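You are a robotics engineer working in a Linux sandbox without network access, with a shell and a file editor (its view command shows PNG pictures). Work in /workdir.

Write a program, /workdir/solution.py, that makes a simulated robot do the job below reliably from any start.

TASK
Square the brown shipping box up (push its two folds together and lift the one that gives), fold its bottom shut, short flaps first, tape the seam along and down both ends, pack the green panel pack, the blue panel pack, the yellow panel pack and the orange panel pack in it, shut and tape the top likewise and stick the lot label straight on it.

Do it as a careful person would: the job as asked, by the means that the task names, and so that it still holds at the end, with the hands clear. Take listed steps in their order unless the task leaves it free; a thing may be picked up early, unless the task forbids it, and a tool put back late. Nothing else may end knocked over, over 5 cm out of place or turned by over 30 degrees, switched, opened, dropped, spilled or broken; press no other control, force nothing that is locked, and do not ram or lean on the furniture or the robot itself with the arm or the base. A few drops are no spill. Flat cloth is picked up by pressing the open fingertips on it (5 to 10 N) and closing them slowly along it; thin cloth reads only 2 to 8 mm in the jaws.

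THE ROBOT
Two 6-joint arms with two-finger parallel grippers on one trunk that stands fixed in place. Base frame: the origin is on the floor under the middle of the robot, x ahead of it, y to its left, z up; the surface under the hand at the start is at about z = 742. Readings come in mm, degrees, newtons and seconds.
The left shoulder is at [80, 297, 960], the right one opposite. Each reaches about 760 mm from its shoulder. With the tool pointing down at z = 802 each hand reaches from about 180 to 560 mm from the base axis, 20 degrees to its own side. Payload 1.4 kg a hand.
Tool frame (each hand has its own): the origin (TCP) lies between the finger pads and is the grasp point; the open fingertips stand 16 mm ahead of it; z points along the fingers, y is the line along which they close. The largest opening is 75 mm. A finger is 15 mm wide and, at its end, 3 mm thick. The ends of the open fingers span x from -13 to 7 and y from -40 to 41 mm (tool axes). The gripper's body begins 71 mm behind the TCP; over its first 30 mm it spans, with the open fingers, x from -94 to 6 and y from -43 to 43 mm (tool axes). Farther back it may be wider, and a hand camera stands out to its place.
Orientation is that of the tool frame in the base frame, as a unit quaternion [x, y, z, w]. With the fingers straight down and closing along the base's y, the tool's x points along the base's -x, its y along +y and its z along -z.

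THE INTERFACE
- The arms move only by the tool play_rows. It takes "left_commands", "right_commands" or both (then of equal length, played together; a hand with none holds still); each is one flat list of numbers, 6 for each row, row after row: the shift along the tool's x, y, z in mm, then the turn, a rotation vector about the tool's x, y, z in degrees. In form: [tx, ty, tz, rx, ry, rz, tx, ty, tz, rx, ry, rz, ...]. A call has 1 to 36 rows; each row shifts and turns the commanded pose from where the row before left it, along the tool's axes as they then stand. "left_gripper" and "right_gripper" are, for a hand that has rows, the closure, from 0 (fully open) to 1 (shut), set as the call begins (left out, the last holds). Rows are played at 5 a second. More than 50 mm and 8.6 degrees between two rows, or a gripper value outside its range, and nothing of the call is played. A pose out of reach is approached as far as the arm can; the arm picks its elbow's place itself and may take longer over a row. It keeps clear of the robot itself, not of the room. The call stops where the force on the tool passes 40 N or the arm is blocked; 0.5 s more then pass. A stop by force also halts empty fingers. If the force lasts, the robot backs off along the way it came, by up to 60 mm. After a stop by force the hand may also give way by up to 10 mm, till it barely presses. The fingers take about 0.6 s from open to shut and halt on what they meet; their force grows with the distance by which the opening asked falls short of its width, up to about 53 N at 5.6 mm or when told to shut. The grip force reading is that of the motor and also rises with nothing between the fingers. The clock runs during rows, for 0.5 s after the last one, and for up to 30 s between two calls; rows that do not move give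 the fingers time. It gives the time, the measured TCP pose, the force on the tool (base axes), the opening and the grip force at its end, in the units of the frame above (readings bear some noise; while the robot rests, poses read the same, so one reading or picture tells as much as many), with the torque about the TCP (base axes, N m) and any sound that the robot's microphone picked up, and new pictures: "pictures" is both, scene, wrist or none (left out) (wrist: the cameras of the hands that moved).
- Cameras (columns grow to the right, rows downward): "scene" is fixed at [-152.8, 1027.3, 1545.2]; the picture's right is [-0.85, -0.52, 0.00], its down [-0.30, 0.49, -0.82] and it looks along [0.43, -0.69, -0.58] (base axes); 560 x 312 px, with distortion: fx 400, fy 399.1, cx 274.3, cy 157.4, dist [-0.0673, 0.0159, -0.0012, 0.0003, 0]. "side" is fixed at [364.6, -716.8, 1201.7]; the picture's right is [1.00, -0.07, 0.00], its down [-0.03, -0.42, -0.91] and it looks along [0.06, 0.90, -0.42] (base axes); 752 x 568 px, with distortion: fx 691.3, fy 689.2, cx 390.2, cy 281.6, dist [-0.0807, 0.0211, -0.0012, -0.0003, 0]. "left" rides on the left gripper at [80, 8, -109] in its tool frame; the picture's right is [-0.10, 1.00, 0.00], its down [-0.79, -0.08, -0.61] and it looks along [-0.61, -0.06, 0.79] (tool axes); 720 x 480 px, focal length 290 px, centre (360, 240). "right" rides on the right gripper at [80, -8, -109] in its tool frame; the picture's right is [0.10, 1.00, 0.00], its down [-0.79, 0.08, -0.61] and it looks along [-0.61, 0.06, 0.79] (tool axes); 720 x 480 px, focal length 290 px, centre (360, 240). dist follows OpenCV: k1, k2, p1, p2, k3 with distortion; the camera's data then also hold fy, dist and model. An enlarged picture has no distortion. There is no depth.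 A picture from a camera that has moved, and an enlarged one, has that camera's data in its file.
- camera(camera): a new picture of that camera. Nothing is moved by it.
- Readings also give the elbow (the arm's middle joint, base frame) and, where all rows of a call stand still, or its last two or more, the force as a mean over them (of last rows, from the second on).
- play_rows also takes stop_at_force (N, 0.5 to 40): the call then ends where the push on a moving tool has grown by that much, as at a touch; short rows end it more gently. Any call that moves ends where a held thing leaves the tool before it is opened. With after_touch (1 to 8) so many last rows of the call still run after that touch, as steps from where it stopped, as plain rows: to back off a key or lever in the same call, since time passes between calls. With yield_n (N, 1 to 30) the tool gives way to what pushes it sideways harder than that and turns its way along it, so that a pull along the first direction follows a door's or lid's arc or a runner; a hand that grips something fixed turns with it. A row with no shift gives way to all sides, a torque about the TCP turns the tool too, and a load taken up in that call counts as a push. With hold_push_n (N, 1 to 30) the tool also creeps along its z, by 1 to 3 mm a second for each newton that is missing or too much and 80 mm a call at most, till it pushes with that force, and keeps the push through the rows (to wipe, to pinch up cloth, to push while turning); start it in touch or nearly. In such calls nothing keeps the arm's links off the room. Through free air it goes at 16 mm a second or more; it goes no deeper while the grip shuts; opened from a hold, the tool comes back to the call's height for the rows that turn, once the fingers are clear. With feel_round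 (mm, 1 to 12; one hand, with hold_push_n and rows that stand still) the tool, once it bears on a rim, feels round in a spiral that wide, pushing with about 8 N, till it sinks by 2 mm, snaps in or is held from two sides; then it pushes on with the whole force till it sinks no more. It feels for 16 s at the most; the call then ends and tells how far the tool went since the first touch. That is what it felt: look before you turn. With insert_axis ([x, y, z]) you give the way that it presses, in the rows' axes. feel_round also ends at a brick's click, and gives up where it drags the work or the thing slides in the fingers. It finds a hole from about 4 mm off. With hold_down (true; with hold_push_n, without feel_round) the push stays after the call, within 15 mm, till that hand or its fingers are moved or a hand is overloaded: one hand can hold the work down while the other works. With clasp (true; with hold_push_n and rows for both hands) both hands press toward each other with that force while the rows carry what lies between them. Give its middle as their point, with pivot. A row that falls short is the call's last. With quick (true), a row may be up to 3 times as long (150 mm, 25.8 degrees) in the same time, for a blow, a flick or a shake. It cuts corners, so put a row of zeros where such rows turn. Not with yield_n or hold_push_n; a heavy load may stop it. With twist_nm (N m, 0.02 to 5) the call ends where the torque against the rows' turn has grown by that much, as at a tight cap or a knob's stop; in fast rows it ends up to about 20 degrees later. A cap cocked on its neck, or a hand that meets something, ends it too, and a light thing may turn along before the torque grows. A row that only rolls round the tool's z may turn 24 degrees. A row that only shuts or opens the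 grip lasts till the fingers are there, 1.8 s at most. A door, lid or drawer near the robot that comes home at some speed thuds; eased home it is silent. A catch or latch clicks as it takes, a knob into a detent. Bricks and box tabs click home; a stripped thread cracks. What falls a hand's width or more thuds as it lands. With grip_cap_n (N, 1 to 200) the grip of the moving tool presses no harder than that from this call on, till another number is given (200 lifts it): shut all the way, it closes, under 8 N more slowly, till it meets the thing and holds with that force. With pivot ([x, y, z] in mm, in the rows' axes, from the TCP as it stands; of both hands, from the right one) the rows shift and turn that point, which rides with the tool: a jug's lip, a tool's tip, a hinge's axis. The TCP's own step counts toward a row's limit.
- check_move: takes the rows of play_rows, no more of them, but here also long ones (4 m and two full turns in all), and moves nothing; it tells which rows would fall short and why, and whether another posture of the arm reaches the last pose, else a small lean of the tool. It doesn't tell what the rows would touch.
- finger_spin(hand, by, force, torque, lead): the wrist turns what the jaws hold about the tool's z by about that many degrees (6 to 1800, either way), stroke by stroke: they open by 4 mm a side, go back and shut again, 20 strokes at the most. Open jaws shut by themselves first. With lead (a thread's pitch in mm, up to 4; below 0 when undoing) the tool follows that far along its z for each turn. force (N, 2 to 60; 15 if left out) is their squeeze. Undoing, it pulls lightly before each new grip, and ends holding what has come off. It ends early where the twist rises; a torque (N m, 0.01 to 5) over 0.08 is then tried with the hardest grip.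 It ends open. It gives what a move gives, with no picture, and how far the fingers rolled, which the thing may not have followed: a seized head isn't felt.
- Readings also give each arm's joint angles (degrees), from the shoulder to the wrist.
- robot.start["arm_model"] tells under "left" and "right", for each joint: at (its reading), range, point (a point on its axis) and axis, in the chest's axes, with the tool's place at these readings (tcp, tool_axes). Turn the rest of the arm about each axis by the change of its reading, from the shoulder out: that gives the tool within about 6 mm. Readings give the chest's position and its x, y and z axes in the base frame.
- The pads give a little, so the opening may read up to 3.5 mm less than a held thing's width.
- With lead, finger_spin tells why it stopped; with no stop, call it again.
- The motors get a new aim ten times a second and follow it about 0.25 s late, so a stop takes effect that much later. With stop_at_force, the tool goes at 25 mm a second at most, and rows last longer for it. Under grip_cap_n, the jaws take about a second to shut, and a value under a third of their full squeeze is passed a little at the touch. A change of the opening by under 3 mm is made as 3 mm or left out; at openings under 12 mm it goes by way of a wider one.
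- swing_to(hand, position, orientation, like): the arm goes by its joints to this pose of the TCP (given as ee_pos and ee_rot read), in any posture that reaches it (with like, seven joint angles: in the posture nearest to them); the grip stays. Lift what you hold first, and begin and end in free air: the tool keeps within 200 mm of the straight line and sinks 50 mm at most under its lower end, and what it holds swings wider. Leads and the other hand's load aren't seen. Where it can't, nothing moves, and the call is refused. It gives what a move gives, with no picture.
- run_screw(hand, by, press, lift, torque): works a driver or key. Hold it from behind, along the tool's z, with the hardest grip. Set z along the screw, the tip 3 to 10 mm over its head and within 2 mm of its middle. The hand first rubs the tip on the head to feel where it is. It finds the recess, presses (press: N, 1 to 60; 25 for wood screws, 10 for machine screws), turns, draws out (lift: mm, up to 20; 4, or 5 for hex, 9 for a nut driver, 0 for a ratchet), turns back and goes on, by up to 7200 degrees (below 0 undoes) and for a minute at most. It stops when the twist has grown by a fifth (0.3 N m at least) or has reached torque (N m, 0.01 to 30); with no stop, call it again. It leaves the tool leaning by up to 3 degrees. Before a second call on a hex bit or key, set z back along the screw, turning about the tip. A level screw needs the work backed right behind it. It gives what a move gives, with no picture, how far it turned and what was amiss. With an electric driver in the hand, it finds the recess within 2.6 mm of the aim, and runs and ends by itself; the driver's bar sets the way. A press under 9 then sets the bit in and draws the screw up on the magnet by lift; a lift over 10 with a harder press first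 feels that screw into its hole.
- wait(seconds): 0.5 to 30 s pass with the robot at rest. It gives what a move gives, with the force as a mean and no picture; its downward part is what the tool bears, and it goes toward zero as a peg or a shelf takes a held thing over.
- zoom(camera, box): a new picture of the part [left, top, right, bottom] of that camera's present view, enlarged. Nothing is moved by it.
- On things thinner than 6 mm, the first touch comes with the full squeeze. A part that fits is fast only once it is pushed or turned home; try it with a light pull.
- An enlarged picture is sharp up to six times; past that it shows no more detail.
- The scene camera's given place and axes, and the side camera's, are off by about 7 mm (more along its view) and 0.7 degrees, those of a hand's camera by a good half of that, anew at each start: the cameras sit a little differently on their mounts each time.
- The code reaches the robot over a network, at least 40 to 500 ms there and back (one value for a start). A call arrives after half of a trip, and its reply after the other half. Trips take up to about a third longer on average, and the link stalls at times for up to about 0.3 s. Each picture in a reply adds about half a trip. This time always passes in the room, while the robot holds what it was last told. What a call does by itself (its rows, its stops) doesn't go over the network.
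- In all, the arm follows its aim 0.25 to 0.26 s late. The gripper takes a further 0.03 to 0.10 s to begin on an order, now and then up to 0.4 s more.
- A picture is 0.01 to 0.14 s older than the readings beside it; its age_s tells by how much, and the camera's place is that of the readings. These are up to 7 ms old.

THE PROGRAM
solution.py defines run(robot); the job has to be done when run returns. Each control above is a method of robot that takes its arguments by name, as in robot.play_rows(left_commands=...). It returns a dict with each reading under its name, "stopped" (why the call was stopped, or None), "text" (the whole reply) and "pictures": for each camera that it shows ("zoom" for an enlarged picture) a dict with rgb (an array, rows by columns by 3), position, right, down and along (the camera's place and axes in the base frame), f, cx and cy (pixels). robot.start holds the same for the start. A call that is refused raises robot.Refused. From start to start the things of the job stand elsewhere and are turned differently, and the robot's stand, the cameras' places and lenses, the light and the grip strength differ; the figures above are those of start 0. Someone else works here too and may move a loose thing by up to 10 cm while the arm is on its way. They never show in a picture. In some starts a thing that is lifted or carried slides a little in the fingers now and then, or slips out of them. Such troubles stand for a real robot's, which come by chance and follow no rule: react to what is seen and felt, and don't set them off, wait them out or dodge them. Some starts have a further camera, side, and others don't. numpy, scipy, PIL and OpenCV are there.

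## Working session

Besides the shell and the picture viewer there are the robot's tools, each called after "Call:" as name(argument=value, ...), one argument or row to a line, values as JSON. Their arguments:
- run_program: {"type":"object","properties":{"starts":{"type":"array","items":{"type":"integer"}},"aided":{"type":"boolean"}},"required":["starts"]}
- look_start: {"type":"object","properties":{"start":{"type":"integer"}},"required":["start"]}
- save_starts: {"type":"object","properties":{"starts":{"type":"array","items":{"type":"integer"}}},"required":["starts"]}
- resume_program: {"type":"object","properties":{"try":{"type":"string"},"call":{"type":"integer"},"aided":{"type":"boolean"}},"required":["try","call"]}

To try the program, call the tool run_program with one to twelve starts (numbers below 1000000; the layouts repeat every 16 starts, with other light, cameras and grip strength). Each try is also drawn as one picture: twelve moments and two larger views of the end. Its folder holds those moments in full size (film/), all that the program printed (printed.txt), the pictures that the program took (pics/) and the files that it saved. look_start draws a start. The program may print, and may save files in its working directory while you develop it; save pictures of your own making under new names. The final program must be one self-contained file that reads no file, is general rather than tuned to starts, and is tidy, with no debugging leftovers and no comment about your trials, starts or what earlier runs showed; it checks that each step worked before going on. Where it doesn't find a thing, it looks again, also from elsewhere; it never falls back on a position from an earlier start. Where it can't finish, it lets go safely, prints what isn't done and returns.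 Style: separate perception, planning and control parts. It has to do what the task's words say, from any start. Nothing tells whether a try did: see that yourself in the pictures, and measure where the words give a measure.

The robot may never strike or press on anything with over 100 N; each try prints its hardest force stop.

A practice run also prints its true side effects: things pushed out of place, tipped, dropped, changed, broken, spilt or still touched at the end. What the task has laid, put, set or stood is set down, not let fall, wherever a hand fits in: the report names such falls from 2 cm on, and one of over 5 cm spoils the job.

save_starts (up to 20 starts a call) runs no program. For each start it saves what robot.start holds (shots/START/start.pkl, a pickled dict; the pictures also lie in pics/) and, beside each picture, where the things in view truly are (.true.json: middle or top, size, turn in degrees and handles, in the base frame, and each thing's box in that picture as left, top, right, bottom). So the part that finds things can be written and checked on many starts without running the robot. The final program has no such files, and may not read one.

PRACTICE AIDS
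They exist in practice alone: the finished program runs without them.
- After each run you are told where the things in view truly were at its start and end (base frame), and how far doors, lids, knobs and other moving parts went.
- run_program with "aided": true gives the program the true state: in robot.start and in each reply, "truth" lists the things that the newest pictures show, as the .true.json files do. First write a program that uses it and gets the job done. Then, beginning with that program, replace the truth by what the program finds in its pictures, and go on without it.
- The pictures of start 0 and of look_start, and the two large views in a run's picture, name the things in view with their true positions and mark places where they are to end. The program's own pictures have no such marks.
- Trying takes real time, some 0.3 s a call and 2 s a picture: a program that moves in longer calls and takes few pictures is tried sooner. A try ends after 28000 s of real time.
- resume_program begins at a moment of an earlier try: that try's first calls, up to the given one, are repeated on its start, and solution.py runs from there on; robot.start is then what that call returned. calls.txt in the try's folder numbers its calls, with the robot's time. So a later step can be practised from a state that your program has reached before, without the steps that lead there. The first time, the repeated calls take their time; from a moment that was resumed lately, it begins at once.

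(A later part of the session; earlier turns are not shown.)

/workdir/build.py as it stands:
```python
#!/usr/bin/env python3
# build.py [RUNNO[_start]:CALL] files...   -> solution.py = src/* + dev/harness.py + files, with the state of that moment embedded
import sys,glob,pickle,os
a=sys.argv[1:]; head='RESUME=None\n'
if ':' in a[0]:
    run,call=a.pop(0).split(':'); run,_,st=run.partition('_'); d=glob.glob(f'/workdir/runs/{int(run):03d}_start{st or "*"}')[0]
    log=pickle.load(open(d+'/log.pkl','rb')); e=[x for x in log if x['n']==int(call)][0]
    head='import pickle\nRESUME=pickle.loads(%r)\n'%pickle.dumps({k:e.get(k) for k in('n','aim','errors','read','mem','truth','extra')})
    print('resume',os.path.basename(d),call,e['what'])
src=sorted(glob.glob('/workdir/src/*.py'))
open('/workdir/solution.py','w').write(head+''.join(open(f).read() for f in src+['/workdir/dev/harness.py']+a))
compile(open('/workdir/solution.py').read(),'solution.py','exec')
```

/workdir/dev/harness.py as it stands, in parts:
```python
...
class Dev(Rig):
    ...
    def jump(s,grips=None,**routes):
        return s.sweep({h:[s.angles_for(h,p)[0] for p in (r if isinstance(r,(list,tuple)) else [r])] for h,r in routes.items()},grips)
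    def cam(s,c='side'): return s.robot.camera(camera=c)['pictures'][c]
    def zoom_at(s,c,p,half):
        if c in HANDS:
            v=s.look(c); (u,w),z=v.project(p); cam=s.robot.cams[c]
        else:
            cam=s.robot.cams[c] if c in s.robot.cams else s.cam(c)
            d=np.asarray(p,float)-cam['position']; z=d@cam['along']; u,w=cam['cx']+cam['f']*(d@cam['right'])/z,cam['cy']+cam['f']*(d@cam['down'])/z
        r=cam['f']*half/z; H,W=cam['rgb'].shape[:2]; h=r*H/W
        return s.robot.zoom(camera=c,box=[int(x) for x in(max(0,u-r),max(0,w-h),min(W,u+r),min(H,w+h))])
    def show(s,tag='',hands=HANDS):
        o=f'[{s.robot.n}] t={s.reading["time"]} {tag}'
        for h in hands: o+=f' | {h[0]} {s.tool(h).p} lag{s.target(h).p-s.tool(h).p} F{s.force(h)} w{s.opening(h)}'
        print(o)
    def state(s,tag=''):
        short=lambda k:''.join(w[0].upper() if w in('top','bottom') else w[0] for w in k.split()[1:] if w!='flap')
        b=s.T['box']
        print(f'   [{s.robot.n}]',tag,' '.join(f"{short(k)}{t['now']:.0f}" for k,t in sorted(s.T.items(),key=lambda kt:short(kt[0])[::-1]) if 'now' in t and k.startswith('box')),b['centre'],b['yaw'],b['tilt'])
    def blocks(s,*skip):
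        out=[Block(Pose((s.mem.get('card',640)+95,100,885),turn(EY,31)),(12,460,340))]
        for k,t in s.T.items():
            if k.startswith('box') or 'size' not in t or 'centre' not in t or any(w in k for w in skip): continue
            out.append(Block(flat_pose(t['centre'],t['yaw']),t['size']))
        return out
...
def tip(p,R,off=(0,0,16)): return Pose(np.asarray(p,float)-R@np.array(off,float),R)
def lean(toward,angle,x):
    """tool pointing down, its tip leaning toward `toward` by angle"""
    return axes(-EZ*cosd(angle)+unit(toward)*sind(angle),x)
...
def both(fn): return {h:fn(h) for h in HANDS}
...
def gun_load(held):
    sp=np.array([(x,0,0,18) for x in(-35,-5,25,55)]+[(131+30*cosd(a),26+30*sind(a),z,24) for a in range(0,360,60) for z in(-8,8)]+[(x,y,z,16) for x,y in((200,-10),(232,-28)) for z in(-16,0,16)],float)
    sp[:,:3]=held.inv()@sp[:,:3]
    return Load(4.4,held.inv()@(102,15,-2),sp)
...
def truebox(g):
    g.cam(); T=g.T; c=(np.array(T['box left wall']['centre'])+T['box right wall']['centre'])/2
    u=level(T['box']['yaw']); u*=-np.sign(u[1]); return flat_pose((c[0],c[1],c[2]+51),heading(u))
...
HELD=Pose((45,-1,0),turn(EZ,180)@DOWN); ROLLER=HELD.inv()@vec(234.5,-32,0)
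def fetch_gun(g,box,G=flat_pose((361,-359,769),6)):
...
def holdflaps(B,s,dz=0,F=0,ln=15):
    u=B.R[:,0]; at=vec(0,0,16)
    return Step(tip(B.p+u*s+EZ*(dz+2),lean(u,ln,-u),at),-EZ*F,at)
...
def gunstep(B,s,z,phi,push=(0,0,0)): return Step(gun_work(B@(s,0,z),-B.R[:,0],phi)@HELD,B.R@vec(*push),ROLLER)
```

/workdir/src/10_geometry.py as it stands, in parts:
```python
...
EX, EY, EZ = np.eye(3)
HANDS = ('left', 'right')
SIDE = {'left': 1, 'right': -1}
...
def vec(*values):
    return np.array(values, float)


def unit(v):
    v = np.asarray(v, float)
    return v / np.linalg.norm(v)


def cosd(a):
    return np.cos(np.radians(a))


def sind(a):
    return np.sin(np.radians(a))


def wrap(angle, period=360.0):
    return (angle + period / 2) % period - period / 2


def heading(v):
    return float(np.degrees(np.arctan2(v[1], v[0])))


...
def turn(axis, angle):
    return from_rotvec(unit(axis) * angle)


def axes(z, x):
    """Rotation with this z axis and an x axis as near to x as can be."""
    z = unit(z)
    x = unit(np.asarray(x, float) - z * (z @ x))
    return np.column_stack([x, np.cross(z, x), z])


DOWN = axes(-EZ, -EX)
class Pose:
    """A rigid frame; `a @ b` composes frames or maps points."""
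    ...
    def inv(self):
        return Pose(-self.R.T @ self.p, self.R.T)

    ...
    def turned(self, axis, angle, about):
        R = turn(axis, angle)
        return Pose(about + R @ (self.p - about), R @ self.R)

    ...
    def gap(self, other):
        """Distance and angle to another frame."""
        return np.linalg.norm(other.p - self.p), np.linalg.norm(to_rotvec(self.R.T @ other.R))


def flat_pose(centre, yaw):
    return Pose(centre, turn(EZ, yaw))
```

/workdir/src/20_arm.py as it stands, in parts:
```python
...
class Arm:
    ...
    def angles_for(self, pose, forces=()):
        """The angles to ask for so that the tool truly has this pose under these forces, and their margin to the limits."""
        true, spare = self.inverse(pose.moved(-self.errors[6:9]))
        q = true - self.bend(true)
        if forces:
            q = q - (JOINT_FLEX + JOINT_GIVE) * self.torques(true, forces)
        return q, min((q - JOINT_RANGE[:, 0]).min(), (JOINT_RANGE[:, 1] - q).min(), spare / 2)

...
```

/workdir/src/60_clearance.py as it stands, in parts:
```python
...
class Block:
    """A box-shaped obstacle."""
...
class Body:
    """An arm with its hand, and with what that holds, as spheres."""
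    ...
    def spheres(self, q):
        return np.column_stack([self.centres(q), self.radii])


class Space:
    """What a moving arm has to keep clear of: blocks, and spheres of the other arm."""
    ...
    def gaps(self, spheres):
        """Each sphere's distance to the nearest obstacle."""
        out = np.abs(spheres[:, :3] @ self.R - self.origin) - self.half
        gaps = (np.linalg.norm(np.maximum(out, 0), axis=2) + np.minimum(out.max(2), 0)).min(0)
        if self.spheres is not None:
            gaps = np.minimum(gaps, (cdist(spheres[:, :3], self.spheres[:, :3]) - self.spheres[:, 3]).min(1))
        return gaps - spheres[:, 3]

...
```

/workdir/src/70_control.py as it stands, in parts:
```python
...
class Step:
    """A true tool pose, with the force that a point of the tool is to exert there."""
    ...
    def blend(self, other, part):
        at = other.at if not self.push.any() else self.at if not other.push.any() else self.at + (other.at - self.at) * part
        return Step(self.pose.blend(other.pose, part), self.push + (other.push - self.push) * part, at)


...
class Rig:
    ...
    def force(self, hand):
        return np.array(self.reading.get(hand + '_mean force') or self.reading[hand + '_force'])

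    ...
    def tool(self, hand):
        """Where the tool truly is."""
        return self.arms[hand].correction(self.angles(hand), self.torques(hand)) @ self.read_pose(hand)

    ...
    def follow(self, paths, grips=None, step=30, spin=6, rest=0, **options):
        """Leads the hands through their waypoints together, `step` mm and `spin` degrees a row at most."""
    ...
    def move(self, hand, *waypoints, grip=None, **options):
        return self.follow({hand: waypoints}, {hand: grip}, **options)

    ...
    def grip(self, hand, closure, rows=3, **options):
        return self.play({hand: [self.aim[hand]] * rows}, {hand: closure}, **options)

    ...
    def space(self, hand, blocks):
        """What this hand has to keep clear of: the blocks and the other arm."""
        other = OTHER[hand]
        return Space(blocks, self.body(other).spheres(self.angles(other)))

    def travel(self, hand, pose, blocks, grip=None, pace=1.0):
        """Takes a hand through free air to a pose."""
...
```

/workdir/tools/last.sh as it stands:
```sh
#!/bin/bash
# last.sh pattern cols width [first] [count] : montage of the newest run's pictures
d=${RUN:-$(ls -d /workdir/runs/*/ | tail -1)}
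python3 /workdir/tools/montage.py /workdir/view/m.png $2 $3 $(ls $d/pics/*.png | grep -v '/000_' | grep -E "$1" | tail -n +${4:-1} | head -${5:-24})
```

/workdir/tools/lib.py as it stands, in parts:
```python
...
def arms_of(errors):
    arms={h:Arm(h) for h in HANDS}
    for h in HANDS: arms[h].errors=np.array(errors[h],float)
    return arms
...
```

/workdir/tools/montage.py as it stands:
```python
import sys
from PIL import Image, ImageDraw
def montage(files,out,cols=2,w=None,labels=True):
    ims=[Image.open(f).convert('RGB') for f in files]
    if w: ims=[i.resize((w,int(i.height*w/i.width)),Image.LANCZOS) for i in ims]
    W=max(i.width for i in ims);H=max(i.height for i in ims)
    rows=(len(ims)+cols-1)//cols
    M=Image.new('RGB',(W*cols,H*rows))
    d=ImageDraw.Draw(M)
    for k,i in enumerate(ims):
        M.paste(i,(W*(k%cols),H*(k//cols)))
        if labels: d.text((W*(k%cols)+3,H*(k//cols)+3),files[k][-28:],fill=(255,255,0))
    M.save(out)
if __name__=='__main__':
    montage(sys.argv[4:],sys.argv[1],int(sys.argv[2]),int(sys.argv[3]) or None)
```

View /workdir/view/m.png

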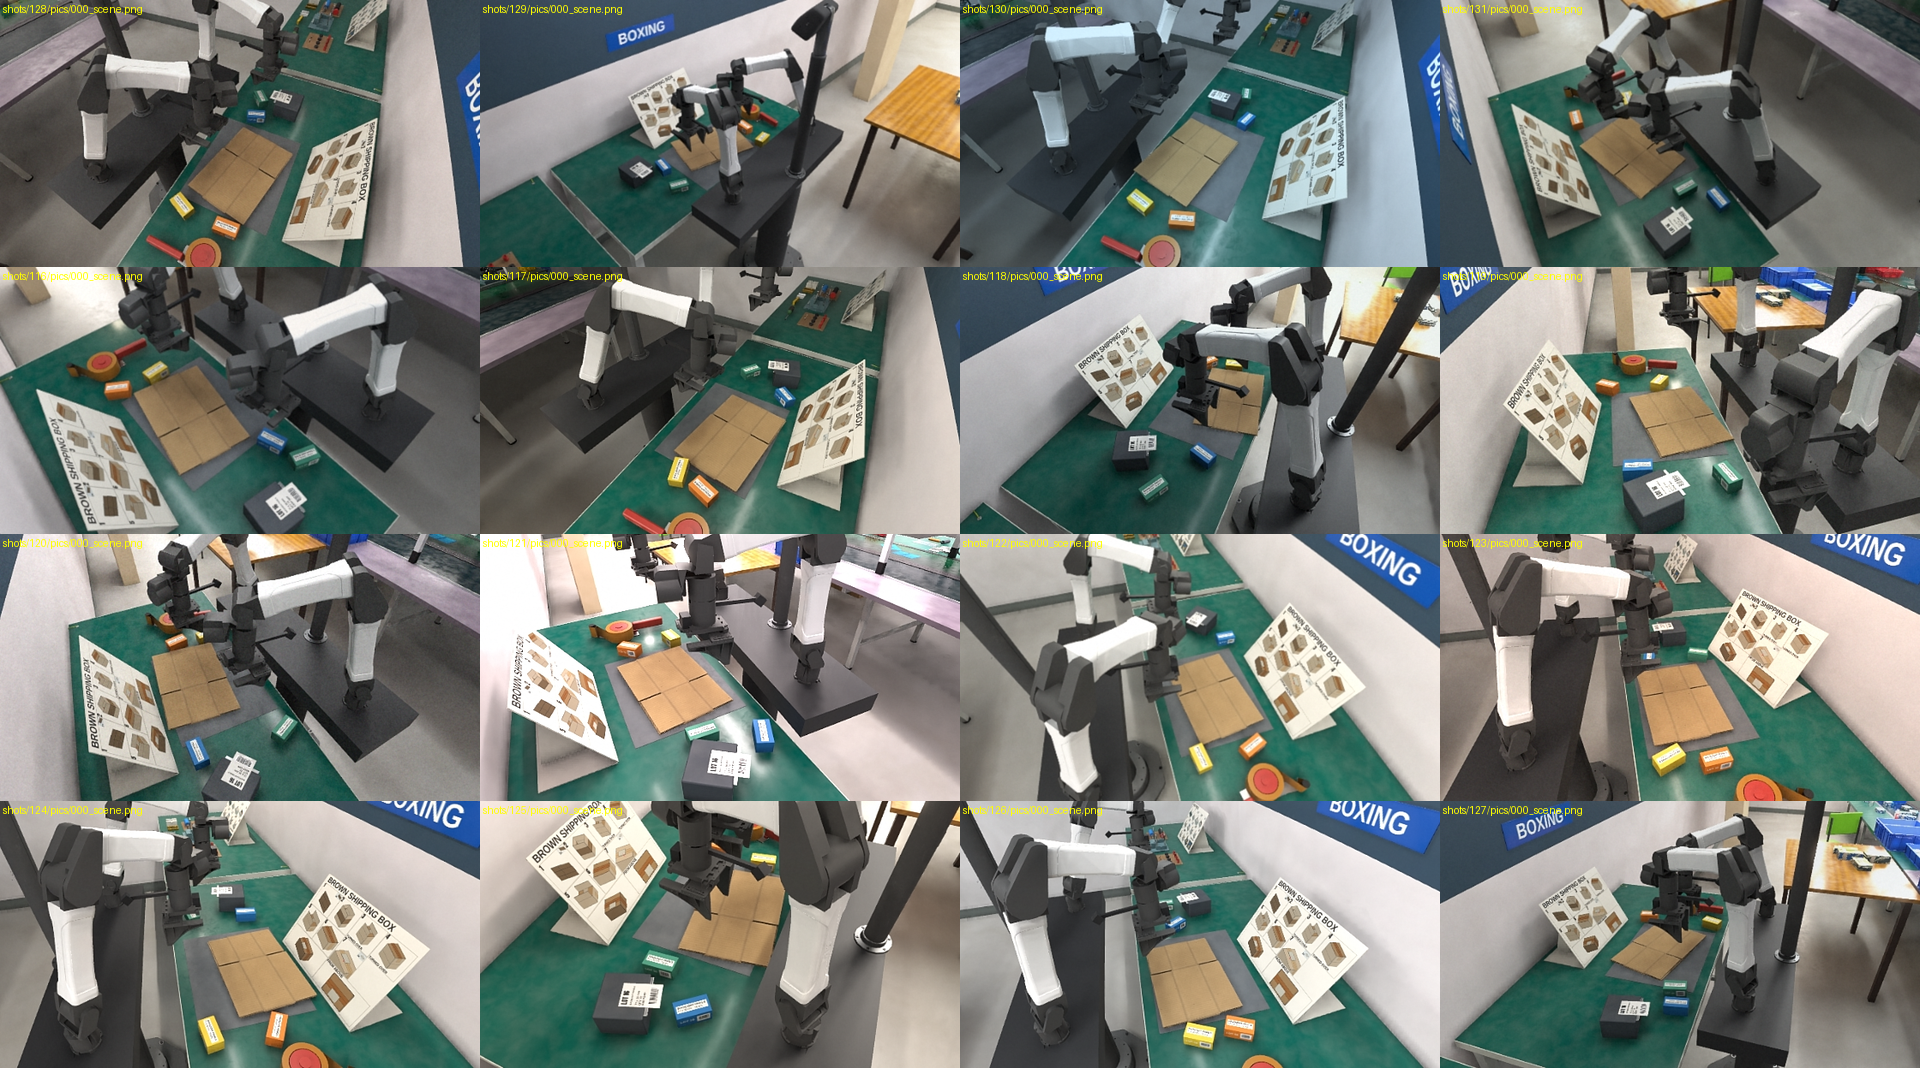

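```bash
cd /workdir && cat > /tmp/s1.py <<'E'
exec(open('/workdir/tools/lib.py').read())
arms=arms_of({h:np.zeros(15) for h in HANDS}); L=gun_load(HELD)
R_=Body(arms['right'],22,L.spheres); 
def q_of(h,st):
    return arms[h].angles_for(st.pose,[(st.at,-st.push)]+([(L.centre,-EZ*4.4)] if h=='right' else []))
def side(B,s,w,ln,yaw=0):
    d=turn(EZ,yaw)@-B.R[:,1]; at=vec(5,0,16)
    return Step(tip(B@(s,w,2),lean(d,ln,-d),at),-EZ*10,at)
sp=Space([])
for rim in (919,843):
  print('rim',rim,'  cols: heading 135 150 165 180; each: right margin/furniture clr/ hold1 / hold2 (min of margin*3, clr)')
  for x0 in (340,380,420,460):
    for y0 in (-150,-50,30):
      o=f'{x0} {y0:4d}'
      for hd in (135,150,165,180):
        B=flat_pose((x0,y0,rim),hd-180); W=lambda *a:gunstep(B,*a)
        p1=[W(150,-50,10),W(125,-50,10,(-4,0,0)),W(125,0,10,(-4,0,0)),W(113,14,10,(0,0,-6)),W(45,14,5,(0,0,-6))]
        p2=[W(45,14,5,(0,0,-6)),W(0,14,-5,(0,0,-6)),W(-60,14,-20,(0,0,-6)),W(-113,14,-40,(0,0,-6)),W(-125,0,-48,(4,0,0)),W(-125,-48,-48,(4,0,0)),W(-140,-45,-45)]
        Q=[q_of('right',s) for s in p1+p2]; m=min(x[1] for x in Q)
        S=[R_.spheres(arms['right'].angles_for(s.pose)[0]) for s in p1+p2]; fc=min(sp.gaps(s).min() for s in S)
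        def sc(st,SS,op):
            q,mm=q_of('left',st); b=Body(arms['left'],op).spheres(arms['left'].angles_for(st.pose)[0]); A=np.vstack(SS)
            return min(mm*3,(cdist(b[:,:3],A[:,:3])-b[:,3:]-A[:,3]).min())
        h1=max((sc(holdflaps(B,s,0,13,ln),S[:5],30),s,ln) for s in(-60,-90) for ln in(15,30,45))
        h2=max((sc(side(B,s,52,ln,yw),S[5:],0),s,ln,yw) for s in(0,50) for ln in(45,60) for yw in(-30,0,30))
        o+=f' | {m:4.0f} {fc:3.0f} {h1[0]:3.0f}({h1[1]},{h1[2]}) {h2[0]:3.0f}({h2[1]:2d},{h2[2]},{h2[3]:3d})'
      print(o)
E
python3 /tmp/s1.py
```

```text
rim 919   cols: heading 135 150 165 180; each: right margin/furniture clr/ hold1 / hold2 (min of margin*3, clr)
340 -150 |   19  45 115(-90,45)   9(50,60, 30) |    6  45 116(-90,45)  11( 0,60,  0) |   -0  17  74(-60,30)  11(50,60,  0) | -105  32  14(-60,30)  11(50,60,  0)
340  -50 |   32  46 113(-90,45)   9(50,60, 30) |   22  46 115(-90,45)  10(50,60,  0) |    8  46 116(-90,45)  11(50,60,  0) |    3  28  81(-90,45)  11(50,60,  0)
340   30 |   34  47 104(-90,30) -28( 0,45,  0) |   30  47 105(-90,30)   9( 0,60, 30) |   22  46 115(-90,45)  10(50,60,  0) |    8  46 116(-90,45)  11(50,60,  0)
380 -150 |   18  57 115(-90,45)   9(50,60, 30) |    5  53 116(-90,45)  11( 0,60,  0) |   -5  10  80(-90,45)  11(50,60,  0) | -104  31  28(-90,45)  11(50,60,  0)
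380  -50 |   31  58 114(-90,45)   9( 0,60, 30) |   22  54 115(-90,45)  10( 0,60,  0) |    8  59 116(-90,45)  11(50,60,  0) |    3  34  79(-90,45)  11(50,60,  0)
380   30 |   36  58 104(-90,30) -33( 0,60, 30) |   29  55 105(-90,30)   9( 0,60, 30) |   21  59 116(-90,45)  10(50,60,  0) |    9  52 116(-90,45)  11(50,60,  0)
420 -150 |   19  70 115(-90,45)   9( 0,60, 30) |    6  57 116(-90,45)  10( 0,60, 30) |    2  24  87(-90,45)  11( 0,60,  0) | -103  31  40(-90,45)  14(50,60,  0)
420  -50 |   30  78 114(-90,45)   7( 0,60, 30) |   23  71 115(-90,45)   9( 0,60, 30) |    9  61 116(-90,45)  11(50,60,  0) |    2  42  79(-60,45)  11(50,60,  0)
420   30 |   36  75 114(-90,45) -42( 0,60, 30) |   28  71 114(-90,45)   9( 0,60, 30) |   22  59 115(-90,45)  10(50,60,  0) |   -5  33 116(-90,45)  11(50,60,  0)
460 -150 |   22  73 115(-90,45) -11( 0,60, 30) |    8  64 116(-90,45)  10( 0,60, 30) |    2  41  93(-90,45)  11( 0,60,  0) | -102  30  32(-90,45)  17(50,60,  0)
460  -50 |   30  75 114(-90,45)  -4( 0,60, 30) |   25  66 115(-90,45)   9( 0,60, 30) |   10  50 116(-90,45)  11( 0,60,  0) |  -16  33  89(-90,45)  11(50,60,  0)
460   30 |   36  74 114(-90,45) -38(50,60, 30) |   27  65 115(-90,45)   9( 0,60, 30) |    5  46 115(-90,45)  10( 0,60,  0) |  -24  32 116(-90,45)  11(50,60,  0)
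rim 843   cols: heading 135 150 165 180; each: right margin/furniture clr/ hold1 / hold2 (min of margin*3, clr)
340 -150 |    1 -25 115(-90,45)   9(50,60, 30) |   -7 -28 116(-90,45)  11(50,60,  0) |  -36 -65  79(-60,30)  11(50,60,  0) |  -98 -33  20(-90,15)  11(50,60,  0)
340  -50 |   12 -24 105(-90,30)   8(50,60, 30) |    1 -28 106(-90,30)  10(50,60,  0) |   -9 -25 116(-90,45)  10(50,60,  0) |  -14 -12  87(-60,45)  11(50,60,  0)
340   30 |   17 -23  93(-90,30) -28( 0,60, 30) |   10 -28  99(-90,30)  10(50,60,  0) |   -2 -24 106(-90,30)  10(50,60,  0) |  -13 -12 117(-90,45)  10(50,60,  0)
380 -150 |   -1  12 115(-90,45)   9(50,60, 30) |  -10   4 116(-90,45)  10( 0,60,  0) |  -45 -66  86(-60,45)  11(50,60,  0) |  -97 -33  21(-60,30)  11(50,60,  0)
380  -50 |   11  12 105(-90,30)   8(50,60, 30) |   -1   4 110(-90,45)  10(50,60,  0) |  -12  12 116(-90,45)  11(50,60,  0) |  -15  14  86(-60,45)  11(50,60,  0)
380   30 |   20  12 104(-90,30) -26( 0,45, 30) |    9   4 105(-90,30)   8( 0,60, 30) |   -3  12 106(-90,30)  10(50,60,  0) |  -14  15 117(-90,45)  11(50,60,  0)
420 -150 |   -1  32 115(-90,45)   9( 0,60, 30) |  -12  17 116(-90,45)  10( 0,60, 30) |  -15 -25  89(-90,45)  11(50,60,  0) |  -96 -24  21(-60,30)  12(50,60,  0)
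420  -50 |   11  33 114(-90,45)   8( 0,60, 30) |   -2  18 115(-90,45)  10( 0,60,  0) |  -13  15 116(-90,45)  11(50,60,  0) |  -17  20  79(-90,45)  11(50,60,  0)
420   30 |   21  34 104(-90,30) -22( 0,45, 30) |    8  19 105(-90,30)   9( 0,60, 30) |   -4  16 106(-90,30)  10(50,60,  0) |  -14  20 117(-90,45)  11(50,60,  0)
460 -150 |   -2  39 115(-90,45)   9( 0,60, 30) |  -13  38 116(-90,45)  10( 0,60, 30) |  -15  38  95(-90,45)  11( 0,60,  0) |  -96  13  24(-90,30)  21(50,60,  0)
460  -50 |   11  40 114(-90,45)   3( 0,60, 30) |   -2  39 115(-90,45)   9( 0,60, 30) |  -13  39 116(-90,45)  11(50,60,  0) |  -18  24  80(-60,45)  11(50,60,  0)
460   30 |   21  41 108(-90,45) -30( 0,45, 30) |    8  40 105(-90,30)   9( 0,60, 30) |   -4  39 116(-90,45)  10(50,60,  0) |  -17  24 116(-90,45)  11(50,60,  0)
```

```bash
cd /workdir
cat >> dev/harness.py <<'E'
def cage(B,h,out=0,F=0,z=-30,ln=48,w=50):
    s=SIDE[h]; d=B.R@unit((s,-s,0)); at=vec(-13,0,16)
    return Step(tip(B@(-s*113,s*78,z)+d*(w/2-out),lean(d,ln,-d),at),d*F,at)
def pblend(A,B,k): return [A.blend(B,x) for x in np.arange(1,k+1)/k]
def sidehold(B,s,dz=0,F=0,w=52,ln=55,yaw=0):
    d=turn(EZ,yaw)@-B.R[:,1]; at=vec(5,0,16)
    return Step(tip(B@(s,w,2+dz),lean(d,ln,-d),at),-EZ*F,at)
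E
cat > dev/e25.py <<'E'
def main(g):
    B=truebox(g); print(B.p,heading(B.R[:,0]))
    box=Block(Pose(B.p-EZ*60,B.R),(235,165,236))
    for h in HANDS: g.travel(h,cage(B,h,50).pose,g.blocks()+[box],grip=1/3)
    g.follow(both(lambda h:[cage(B,h),cage(B,h,0,3)]),step=10,rest=1); g.cam(); g.state('caged'); g.show()
    N=flat_pose((400,-60,919),-45)
    g.follow(both(lambda h:[cage(P,h,0,3) for P in pblend(B,N,8)]),step=12,rest=2); g.cam(); g.state('turned'); g.show()
    g.follow(both(lambda h:[cage(N,h),cage(N,h,50)]),step=12)
    B=truebox(g); print(B.p,heading(B.R[:,0]))
    box=Block(Pose(B.p-EZ*60,B.R),(235,165,236))
    g.travel('left',holdflaps(B,-60,70,0,30).pose,g.blocks()+[box],grip=.15)
    fetch_gun(g,box)
E
./build.py 40:71 dev/e25.py; tools/dry.py 128 | grep -E 'UNR|EXC|dry'
```

```text
resume 040_start0 71 camera
  UNREACH left 13 14 [463.3 171.9 894.6] [   6.3   75.    13.8  125.8   49.1 -128.2] -37.8
  UNREACH left 7 9 [449.9 120.  905.5] [  12.3   74.1   13.8  124.7   44.5 -122.4] -36.7
  UNREACH left 0 18 [445.2 118.1 904.8] [  12.5   62.9   35.9  111.7   43.4 -119.3] -23.7
dry time 191
```

```bash
cd /workdir && cat >> dev/harness.py <<'E'
TIP_CORNERS=np.array([(x,y,16) for x in(-11,5) for y in(-2.5,2.5)],float)
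def touch(point,n,R,F=0,out=0):
    at=TIP_CORNERS[np.argmax(TIP_CORNERS@(n@R))]; mid=vec(-3,0,16)
    return Step(tip(point-n*(out+(at-mid)@(n@R)),R,mid),n*F,mid)
def rate(g,h,steps,blocks,touched=None,opening=0,floor=-99):
    body=g.body(h,opening); space=Space(blocks); score=30
    for k,st in enumerate(steps):
        score=min(score,3*g.angles_for(h,st)[1])
        if score<=floor: break
        sp=body.spheres(g.arms[h].angles_for(st.pose)[0]); gaps=space.gaps(sp)
        if touched: gaps=np.minimum(gaps,Space([touched[k]]).gaps(sp)+np.maximum(0,25-.3*np.linalg.norm(sp[:,:3]-st.pose@st.at,axis=1)))
        score=min(score,gaps.min())
    return score
def best(options,rating):
    top,choice=-999,None
    for o in options:
        r=rating(o,top)
        if r>top: top,choice=r,o
    return choice,top
def attitudes(n):
    side=np.cross(EZ,n)
    return [axes(-EZ+n*np.tan(np.radians(a))+side*np.tan(np.radians(b)),turn(EZ,c)@-n) for a in(50,35,20) for b in(0,20,-20,35,-35,50,-50) for c in(0,45,-45,90,-90,135,-135,180)]
def turn_box(g,B,yaw,top=55):
    d=wrap(yaw-heading(B.R[:,0]),180); way=np.sign(d); P=[B.turned(EZ,d*k,B.p) for k in np.linspace(0,1,7)]
    solid=[Block(Pose(p.p-EZ*50,p.R),(226,156,100)) for p in P]; paths={}
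    for h in HANDS:
        s=SIDE[h]; T=lambda p,R,F=0,out=0:touch(p@(-s*113,-s*way*55,-25),s*p.R[:,0],R,F,out)
        R,sc=best(attitudes(s*P[3].R[:,0]),lambda R,f:rate(g,h,[T(p,R) for p in P[::3]],g.blocks(),solid[::3],floor=f)); print(h,round(sc),R[:,2]*10,R[:,0]*10)
        g.travel(h,T(B,R,0,40).pose,g.blocks()+[Block(Pose(B.p+EZ*(top/2-50),B.R),(230,160,100+top))],grip=1)
        paths[h]=[T(B,R)]+[T(p,R,1.5) for p in P]+[T(P[-1],R),T(P[-1],R,0,40)]
    g.follow(paths,step=12)
E
cat > dev/e25.py <<'E'
def main(g):
    B=truebox(g); print(B.p,heading(B.R[:,0]))
    turn_box(g,B,-38)
    B=truebox(g); print(B.p,heading(B.R[:,0])); g.state()
    box=Block(Pose(B.p-EZ*60,B.R),(235,165,236))
    g.travel('left',holdflaps(B,-60,70,0,30).pose,g.blocks()+[box],grip=.15)
    fetch_gun(g,box)
E
./build.py 40:71 dev/e25.py; time tools/dry.py 128 | grep -E 'UNR|EXC|dry|^left|^right'
```

```text
resume 040_start0 71 camera
left 19 [ 5.7 -5.4 -6.3] [-7.6 -6.3 -1.5]
right 21 [ 2.3  8.3 -5.1] [-8.   4.6  3.9]
dry time 191
real	0m0.785s
user	0m0.940s
sys	0m0.038s
```

Call:
resume_program(
  try="040_start0",
  call=71,
  aided=true,
)

```text
start 0: the program ran to its end; ended at 198 s after 28 calls; force stops 0; side effects: lot gun is still touched; picture: runs/043_start0/film.png
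truly, at the start (base frame, mm): brown shipping box middle [430.0, 105.0, 744.0], turned -94.0 degrees; green panel pack middle [298.0, 418.0, 760.0], turned -43.0 degrees; brown shipping box inside top [385.0, 108.0, 820.0], turned -94.0 degrees; blue panel pack middle [335.0, 299.0, 760.0], turned 27.0 degrees; yellow panel pack middle [322.0, -218.0, 761.0], turned -16.0 degrees; orange panel pack middle [494.0, -202.0, 760.0], turned 10.0 degrees; lot label middle [397.0, 425.0, 815.0], turned -84.0 degrees; brown shipping box back bottom flap middle [330.0, -38.0, 753.0], turned to 0.0 degrees (shut 90.0, open 0.0); brown shipping box right bottom flap middle [331.0, -73.0, 746.0], turned to -0.0 degrees (shut 90.0, open 0.0); brown shipping box back wall middle [418.0, -45.0, 753.0], turned to 178.0 degrees (shut 90.0, open 0.0); brown shipping box right wall middle [415.0, -80.0, 746.0], turned to 2.0 degrees (shut 90.0, open 0.0); brown shipping box front bottom flap middle [341.0, 112.0, 744.0], turned to 0.0 degrees (shut 90.0, open 0.0); brown shipping box left bottom flap middle [348.0, 147.0, 750.0], turned to 0.0 degrees (shut 90.0, open 0.0); brown shipping box left wall middle [433.0, 140.0, 750.0], turned to 2.0 degrees (shut 90.0, open 0.0); brown shipping box back top flap middle [507.0, -52.0, 753.0], turned to 0.0 degrees (shut 90.0, open 0.0); label feeder middle [434.0, 429.0, 777.0], turned -84.0 degrees
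truly, at the end (base frame, mm): brown shipping box middle [361.0, -51.0, 868.0], turned -30.0 degrees; green panel pack middle [298.0, 418.0, 760.0], turned -43.0 degrees; blue panel pack middle [335.0, 299.0, 760.0], turned 27.0 degrees; yellow panel pack middle [322.0, -218.0, 761.0], turned -16.0 degrees; orange panel pack middle [494.0, -202.0, 760.0], turned 10.0 degrees; lot label middle [397.0, 425.0, 815.0], turned -84.0 degrees; red tape gun middle [381.0, -463.0, 944.0], turned 46.0 degrees; brown shipping box left bottom flap middle [336.0, 52.0, 917.0], turned to 86.7 degrees (shut 90.0, open 0.0); brown shipping box front bottom flap middle [375.0, -27.0, 946.0], turned to 46.0 degrees (shut 90.0, open 0.0); brown shipping box back bottom flap middle [424.0, 57.0, 945.0], turned to 48.1 degrees (shut 90.0, open 0.0); brown shipping box left wall middle [303.0, 72.0, 868.0], turned to 89.8 degrees (shut 90.0, open 0.0); brown shipping box right bottom flap middle [464.0, -22.0, 917.0], turned to 86.9 degrees (shut 90.0, open 0.0); brown shipping box back wall middle [439.0, 82.0, 868.0], turned to 90.2 degrees (shut 90.0, open 0.0); brown shipping box left top flap middle [303.0, 72.0, 784.0], turned to -0.0 degrees (shut 90.0, open 0.0); brown shipping box right wall middle [497.0, -41.0, 868.0], turned to 89.8 degrees (shut 90.0, open 0.0); brown shipping box front top flap middle [361.0, -51.0, 780.0], turned to 0.0 degrees (shut 90.0, open 0.0)
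truly, parts that move: brown shipping box back bottom flap turns from 90 (shut) to 0 (open) degrees: 0 at the start, 0 to 48.1 on the way, 48.1 at the end; brown shipping box right bottom flap turns from 90 (shut) to 0 (open) degrees: -0 at the start, -0 to 87 on the way, 86.9 at the end; brown shipping box back wall turns from 90 (shut) to 0 (open) degrees: 178 at the start, 90.2 to 178 on the way, 90.2 at the end; brown shipping box right wall turns from 90 (shut) to 0 (open) degrees: 2 at the start, 2 to 89.8 on the way, 89.8 at the end; brown shipping box front bottom flap turns from 90 (shut) to 0 (open) degrees: 0 at the start, 0 to 46 on the way, 46 at the end; brown shipping box left bottom flap turns from 90 (shut) to 0 (open) degrees: 0 at the start, 0 to 86.9 on the way, 86.7 at the end; brown shipping box left wall turns from 90 (shut) to 0 (open) degrees: 2 at the start, 2 to 89.8 on the way, 89.8 at the end; brown shipping box back top flap turns from 90 (shut) to 0 (open) degrees: 0 at the start, 0 to 0 on the way, 0 at the end
[396.5   3.  919. ] -83.0
left 19 [ 5.7 -5.4 -6.3] [-7.6 -6.3 -1.5]
right 21 [ 2.3  8.3 -5.1] [-8.   4.6  3.9]
[400.   15.5 919. ] -29.999999999999996
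   [76]  bB48 fB46 lB87 rB87 bT1 fT0 lT-0 rT0 bw90 lw90 rw90 [361.0, -51.0, 868.0] -30.0 90
   [99] lifted gun [381.0, -463.0, 944.0] 46.0 0 [[328.0, -541.0, 945.0]] expected [ 378.4 -460.6  944.1] [ 325.7 -539.3  944.8] []
```

```bash
cd /workdir && cat > dev/e26.py <<'E'
def main(g):
    B=truebox(g); W=lambda *a:gunstep(B,*a); H=lambda *a:holdflaps(B,-60,*a,30)
    def rep(tag):
        G=g.tool('right')@HELD.inv(); r=B.inv()@(g.tool('right')@ROLLER)
        print(f'[{g.robot.n}]',tag,'roller',r,'phi',round(np.degrees(np.arcsin(-G.R[:,0]@B.R[:,0])),1),'F',g.force('right')@B.R,g.force('left')@B.R)
    g.move('left',H(45,0),H(30,12),H(0,13),step=8,rest=2); g.grip('left',.6); g.cam(); g.state('held')
    shut=Block(Pose(B.p-EZ*88,B.R),(235,165,180))
    g.travel('right',W(160,-48,10).pose,g.blocks('gun')+[shut])
    g.move('right',W(125,-48,10),W(125,-48,10,(-4,0,0)),step=6,rest=2); rep('press')
    g.move('right',*[W(113+12*cosd(a),2+12*sind(a),10,(-4*cosd(a),0,-7*sind(a))) for a in (0,30,60,90)],W(45,14,5,(0,0,-7)),step=6,rest=1); rep('top'); g.zoom_at('side',B@(60,0,0),150); g.state()
    g.move('left',H(0,0),H(30,0),step=12)
    g.travel('left',sidehold(B,20,25).pose,g.blocks('gun')+[shut],grip=1); g.move('left',sidehold(B,20),sidehold(B,20,0,11),step=8)
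    g.move('right',W(0,14,-5,(0,0,-7)),W(-60,14,-20,(0,0,-7)),W(-108,14,-38,(0,0,-7)),step=8,rest=1); rep('end'); g.cam(); g.state()
    g.move('right',*[W(-113-12*sind(a),2+12*cosd(a),-38-a/9,(4*sind(a),0,-6*cosd(a))) for a in (0,30,60,90)],step=6,rest=1); rep('edge')
    g.move('right',W(-125,-48,-48,(4,0,0)),step=6,rest=1); rep('down'); g.zoom_at('scene',B@(-110,0,-20),170); g.state()
    g.move('right',W(-125,-48,-48),W(-145,-45,-45),step=6,rest=1); rep('away')
    g.move('right',W(-150,60,-20),step=12); g.move('left',sidehold(B,20),sidehold(B,20,50),step=12)
    g.jump(left=Pose((300,420,960),DOWN)); g.zoom_at('scene',B@(-60,0,-20),220); g.zoom_at('side',B@(0,0,0),170); g.state()
E
./build.py 43:99 dev/e26.py; tools/dry.py 128 | grep -E 'UNR|EXC|dry'
```

```text
resume 043_start0 99 camera
  UNREACH left 18 19 [441.6  72.8 964.6] [  16.3   67.3   13.8  121.6   35.6 -108.4] -33.6
  UNREACH left 0 10 [444.4  72.  957.5] [  16.3   68.2   13.8  120.8   35.6 -108.4] -32.8
  UNREACH left 8 9 [433.   75.4 984.9] [  16.3   64.9   13.8  124.1   35.6 -108.4] -36.1
  UNREACH left 0 18 [437.8  98.4 984.8] [  14.1   62.    18.2  121.6   38.6 -103.4] -33.6
dry time 259
```

Call:
resume_program(
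  try="043_start0",
  call=99,
  aided=true,
)

```text
start 0: the program ran to its end; ended at 226 s after 9 calls; force stops 0; side effects: lot carton back bottom is still touched; lot carton front bottom is still touched; lot gun is still touched; picture: runs/044_start0/film.png
truly, at the start (base frame, mm): brown shipping box middle [430.0, 105.0, 744.0], turned -94.0 degrees; green panel pack middle [298.0, 418.0, 760.0], turned -43.0 degrees; brown shipping box inside top [385.0, 108.0, 820.0], turned -94.0 degrees; blue panel pack middle [335.0, 299.0, 760.0], turned 27.0 degrees; yellow panel pack middle [322.0, -218.0, 761.0], turned -16.0 degrees; orange panel pack middle [494.0, -202.0, 760.0], turned 10.0 degrees; lot label middle [397.0, 425.0, 815.0], turned -84.0 degrees; brown shipping box back bottom flap middle [330.0, -38.0, 753.0], turned to 0.0 degrees (shut 90.0, open 0.0); brown shipping box right bottom flap middle [331.0, -73.0, 746.0], turned to -0.0 degrees (shut 90.0, open 0.0); brown shipping box back wall middle [418.0, -45.0, 753.0], turned to 178.0 degrees (shut 90.0, open 0.0); brown shipping box right wall middle [415.0, -80.0, 746.0], turned to 2.0 degrees (shut 90.0, open 0.0); brown shipping box front bottom flap middle [341.0, 112.0, 744.0], turned to 0.0 degrees (shut 90.0, open 0.0); brown shipping box left bottom flap middle [348.0, 147.0, 750.0], turned to 0.0 degrees (shut 90.0, open 0.0); brown shipping box left wall middle [433.0, 140.0, 750.0], turned to 2.0 degrees (shut 90.0, open 0.0); brown shipping box back top flap middle [507.0, -52.0, 753.0], turned to 0.0 degrees (shut 90.0, open 0.0); label feeder middle [434.0, 429.0, 777.0], turned -84.0 degrees
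truly, at the end (base frame, mm): brown shipping box middle [316.0, -20.0, 868.0], turned -33.0 degrees; green panel pack middle [298.0, 418.0, 760.0], turned -43.0 degrees; brown shipping box inside top [359.0, 44.0, 913.0], turned -33.0 degrees; blue panel pack middle [335.0, 299.0, 760.0], turned 27.0 degrees; yellow panel pack middle [322.0, -218.0, 761.0], turned -16.0 degrees; lot label middle [397.0, 425.0, 815.0], turned -84.0 degrees; brown shipping box front bottom flap middle [335.0, 9.0, 935.0], turned to 65.3 degrees (shut 90.0, open 0.0); brown shipping box left bottom flap middle [299.0, 81.0, 916.0], turned to 89.0 degrees (shut 90.0, open 0.0); brown shipping box back bottom flap middle [387.0, 75.0, 933.0], turned to 69.1 degrees (shut 90.0, open 0.0); red tape gun middle [511.0, -58.0, 1035.0], turned -146.0 degrees; brown shipping box right bottom flap middle [424.0, 3.0, 916.0], turned to 89.1 degrees (shut 90.0, open 0.0); brown shipping box left wall middle [268.0, 104.0, 868.0], turned to 87.4 degrees (shut 90.0, open 0.0); brown shipping box back wall middle [406.0, 104.0, 868.0], turned to 92.6 degrees (shut 90.0, open 0.0); brown shipping box right wall middle [455.0, -20.0, 868.0], turned to 87.4 degrees (shut 90.0, open 0.0); brown shipping box left top flap middle [268.0, 104.0, 784.0], turned to -0.0 degrees (shut 90.0, open 0.0); brown shipping box front top flap middle [316.0, -20.0, 780.0], turned to -0.1 degrees (shut 90.0, open 0.0)
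truly, parts that move: brown shipping box back bottom flap turns from 90 (shut) to 0 (open) degrees: 0 at the start, 0 to 90.3 on the way, 69.1 at the end; brown shipping box right bottom flap turns from 90 (shut) to 0 (open) degrees: -0 at the start, -0 to 90 on the way, 89.1 at the end; brown shipping box back wall turns from 90 (shut) to 0 (open) degrees: 178 at the start, 90.2 to 178 on the way, 92.6 at the end; brown shipping box right wall turns from 90 (shut) to 0 (open) degrees: 2 at the start, 2 to 89.8 on the way, 87.4 at the end; brown shipping box front bottom flap turns from 90 (shut) to 0 (open) degrees: 0 at the start, 0 to 90.3 on the way, 65.3 at the end; brown shipping box left bottom flap turns from 90 (shut) to 0 (open) degrees: 0 at the start, 0 to 90 on the way, 89 at the end; brown shipping box left wall turns from 90 (shut) to 0 (open) degrees: 2 at the start, 2 to 89.8 on the way, 87.4 at the end; brown shipping box back top flap turns from 90 (shut) to 0 (open) degrees: 0 at the start, 0 to 1 on the way, 1 at the end
   [103] held bB90 fB90 lB90 rB90 bT1 fT-0 lT-0 rT0 bw90 lw90 rw90 [362.0, -49.0, 868.0] -30.0 90
  SOUND 105 heard: rip
[105] press roller [125.8   0.4 -48.9] phi 9.2 F [ 4.7  0.4 -3.8] [-2.   0.1 17.4]
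  SOUND 106 heard: rip
[106] top roller [125.4 -17.3 -20.7] phi -4.6 F [ 9.1  0.3 -3.6] [-0.9 -0.2 17.1]
   [107]  bB90 fB90 lB90 rB90 bT1 fT-0 lT-0 rT0 bw90 lw90 rw90 [361.0, -49.0, 869.0] -30.0 90
  SOUND 108 heard: rip
  UNREACH left 15 16 [441.6  72.8 964.6] [  16.3   67.3   13.8  121.6   35.6 -108.4] -33.6
EXC Failure('unreachable') ['run:829', 'main:952', 'travel:732', 'sweep:716', 'play:794']
```

```bash
cd /workdir && tools/last.sh 'zoom' 2 640
```

```text
(no output)
```

View /workdir/view/m.png

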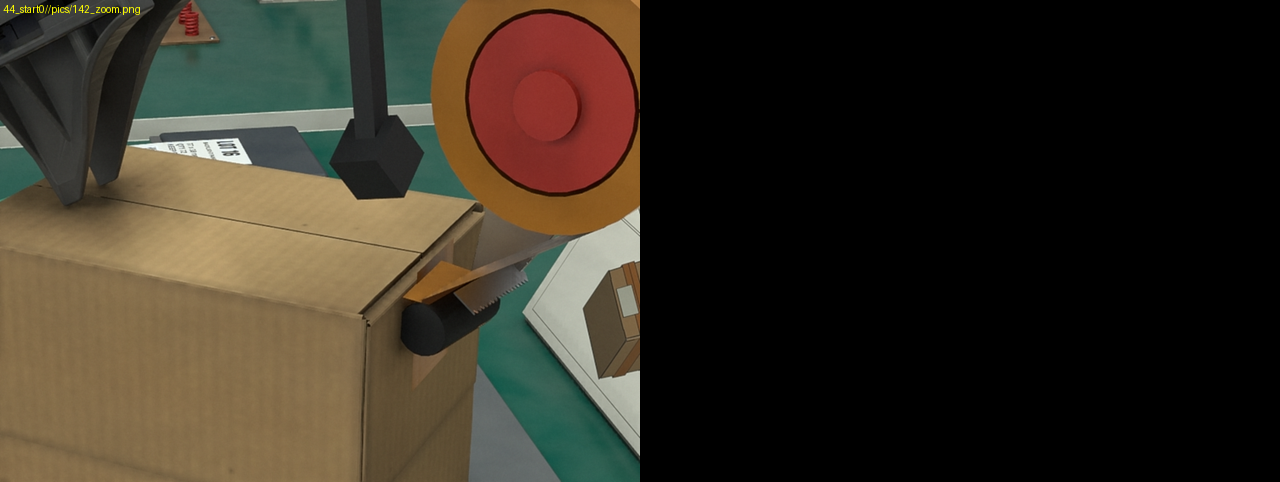

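```bash
cd /workdir && python3 - <<'E'
s=open('dev/harness.py').read()
s=s.replace("def rate(g,h,steps,blocks,touched=None,opening=0,floor=-99):\n    body=g.body(h,opening); space=Space(blocks); score=30","def rate(g,h,steps,blocks,touched=None,opening=0,floor=-99,spheres=None):\n    body=g.body(h,opening); space=Space(blocks,spheres); score=30")
open('dev/harness.py','w').write(s)
E
cat > dev/e26.py <<'E'
def main(g):
    B=truebox(g); W=lambda *a:gunstep(B,*a); H=lambda *a:holdflaps(B,-60,*a,30)
    def rep(tag):
        G=g.tool('right')@HELD.inv(); r=B.inv()@(g.tool('right')@ROLLER)
        print(f'[{g.robot.n}]',tag,'roller',r,'phi',round(np.degrees(np.arcsin(-G.R[:,0]@B.R[:,0])),1),'F',g.force('right')@B.R,g.force('left')@B.R)
    shut=Block(Pose(B.p-EZ*88,B.R),(226,156,176))
    swept=np.vstack([g.body('right').spheres(g.arms['right'].angles_for(W(*a).pose)[0]) for a in ((45,14,5),(0,14,-5),(-30,14,-12),(-60,14,-20),(-108,14,-38),(-125,-48,-48),(-150,60,-20))])
    S=lambda o,F=0,out=0:touch(B@(o[0],56,1.5),-EZ,o[1],F,out)
    o,sc=best([(s,R) for s in(0,40,-40) for R in attitudes(-B.R[:,1])+attitudes(B.R[:,0])],lambda o,f:rate(g,'left',[S(o,10),S(o,0,25)],g.blocks('gun'),[shut]*2,floor=f,spheres=swept)); print('left',sc,o[0],o[1][:,2]*10,o[1][:,0]*10)
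    g.move('left',H(45,0),H(30,11),H(0,11),step=8,rest=2); g.grip('left',.6); g.cam(); g.state('held')
    g.travel('right',W(160,-42,10).pose,g.blocks('gun')+[shut])
    g.move('right',W(125,-42,10),W(125,-42,10,(-3,0,0)),step=6,rest=2); rep('press')
    g.move('right',W(125,14,10,(-3,0,0)),W(115,16,10,(-2,0,0)),W(95,14,10,(0,0,-6)),W(45,14,5,(0,0,-6)),step=7,rest=1); rep('top'); g.zoom_at('side',B@(60,0,0),150); g.state()
    g.move('left',H(0,0),H(30,0),step=12)
    g.travel('left',S(o,0,25).pose,g.blocks('gun')+[shut],grip=1); g.move('left',S(o),S(o,10),step=8)
    g.move('right',W(0,14,-5,(0,0,-6)),W(-60,14,-20,(0,0,-6)),W(-95,14,-35,(0,0,-6)),step=8,rest=1); rep('end'); g.cam(); g.state()
    g.move('right',W(-112,14,-42,(0,0,-2.5)),W(-131,0,-48),W(-125,-10,-48,(3,0,0)),step=6,rest=1); rep('edge')
    g.move('right',W(-125,-45,-48,(3,0,0)),step=6,rest=1); rep('down'); g.zoom_at('scene',B@(-110,0,-20),170); g.state()
    g.move('right',W(-125,-45,-48),W(-145,-42,-45),step=6,rest=1); rep('away')
    g.move('right',W(-150,60,-20),step=12); g.move('left',S(o),S(o,0,40),step=12)
    g.travel('left',Pose((300,420,960),DOWN),g.blocks('gun')+[shut]); g.zoom_at('scene',B@(-60,0,-20),220); g.zoom_at('side',B@(0,0,0),170); g.state()
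E
./build.py 43:99 dev/e26.py; tools/dry.py 128 | grep -E 'UNR|EXC|dry|^left'
```

```text
resume 043_start0 99 camera
left 20.64092913757041 40 [ 0.1 -8.1 -5.9] [-9.5  1.8 -2.6]
dry time 255
```

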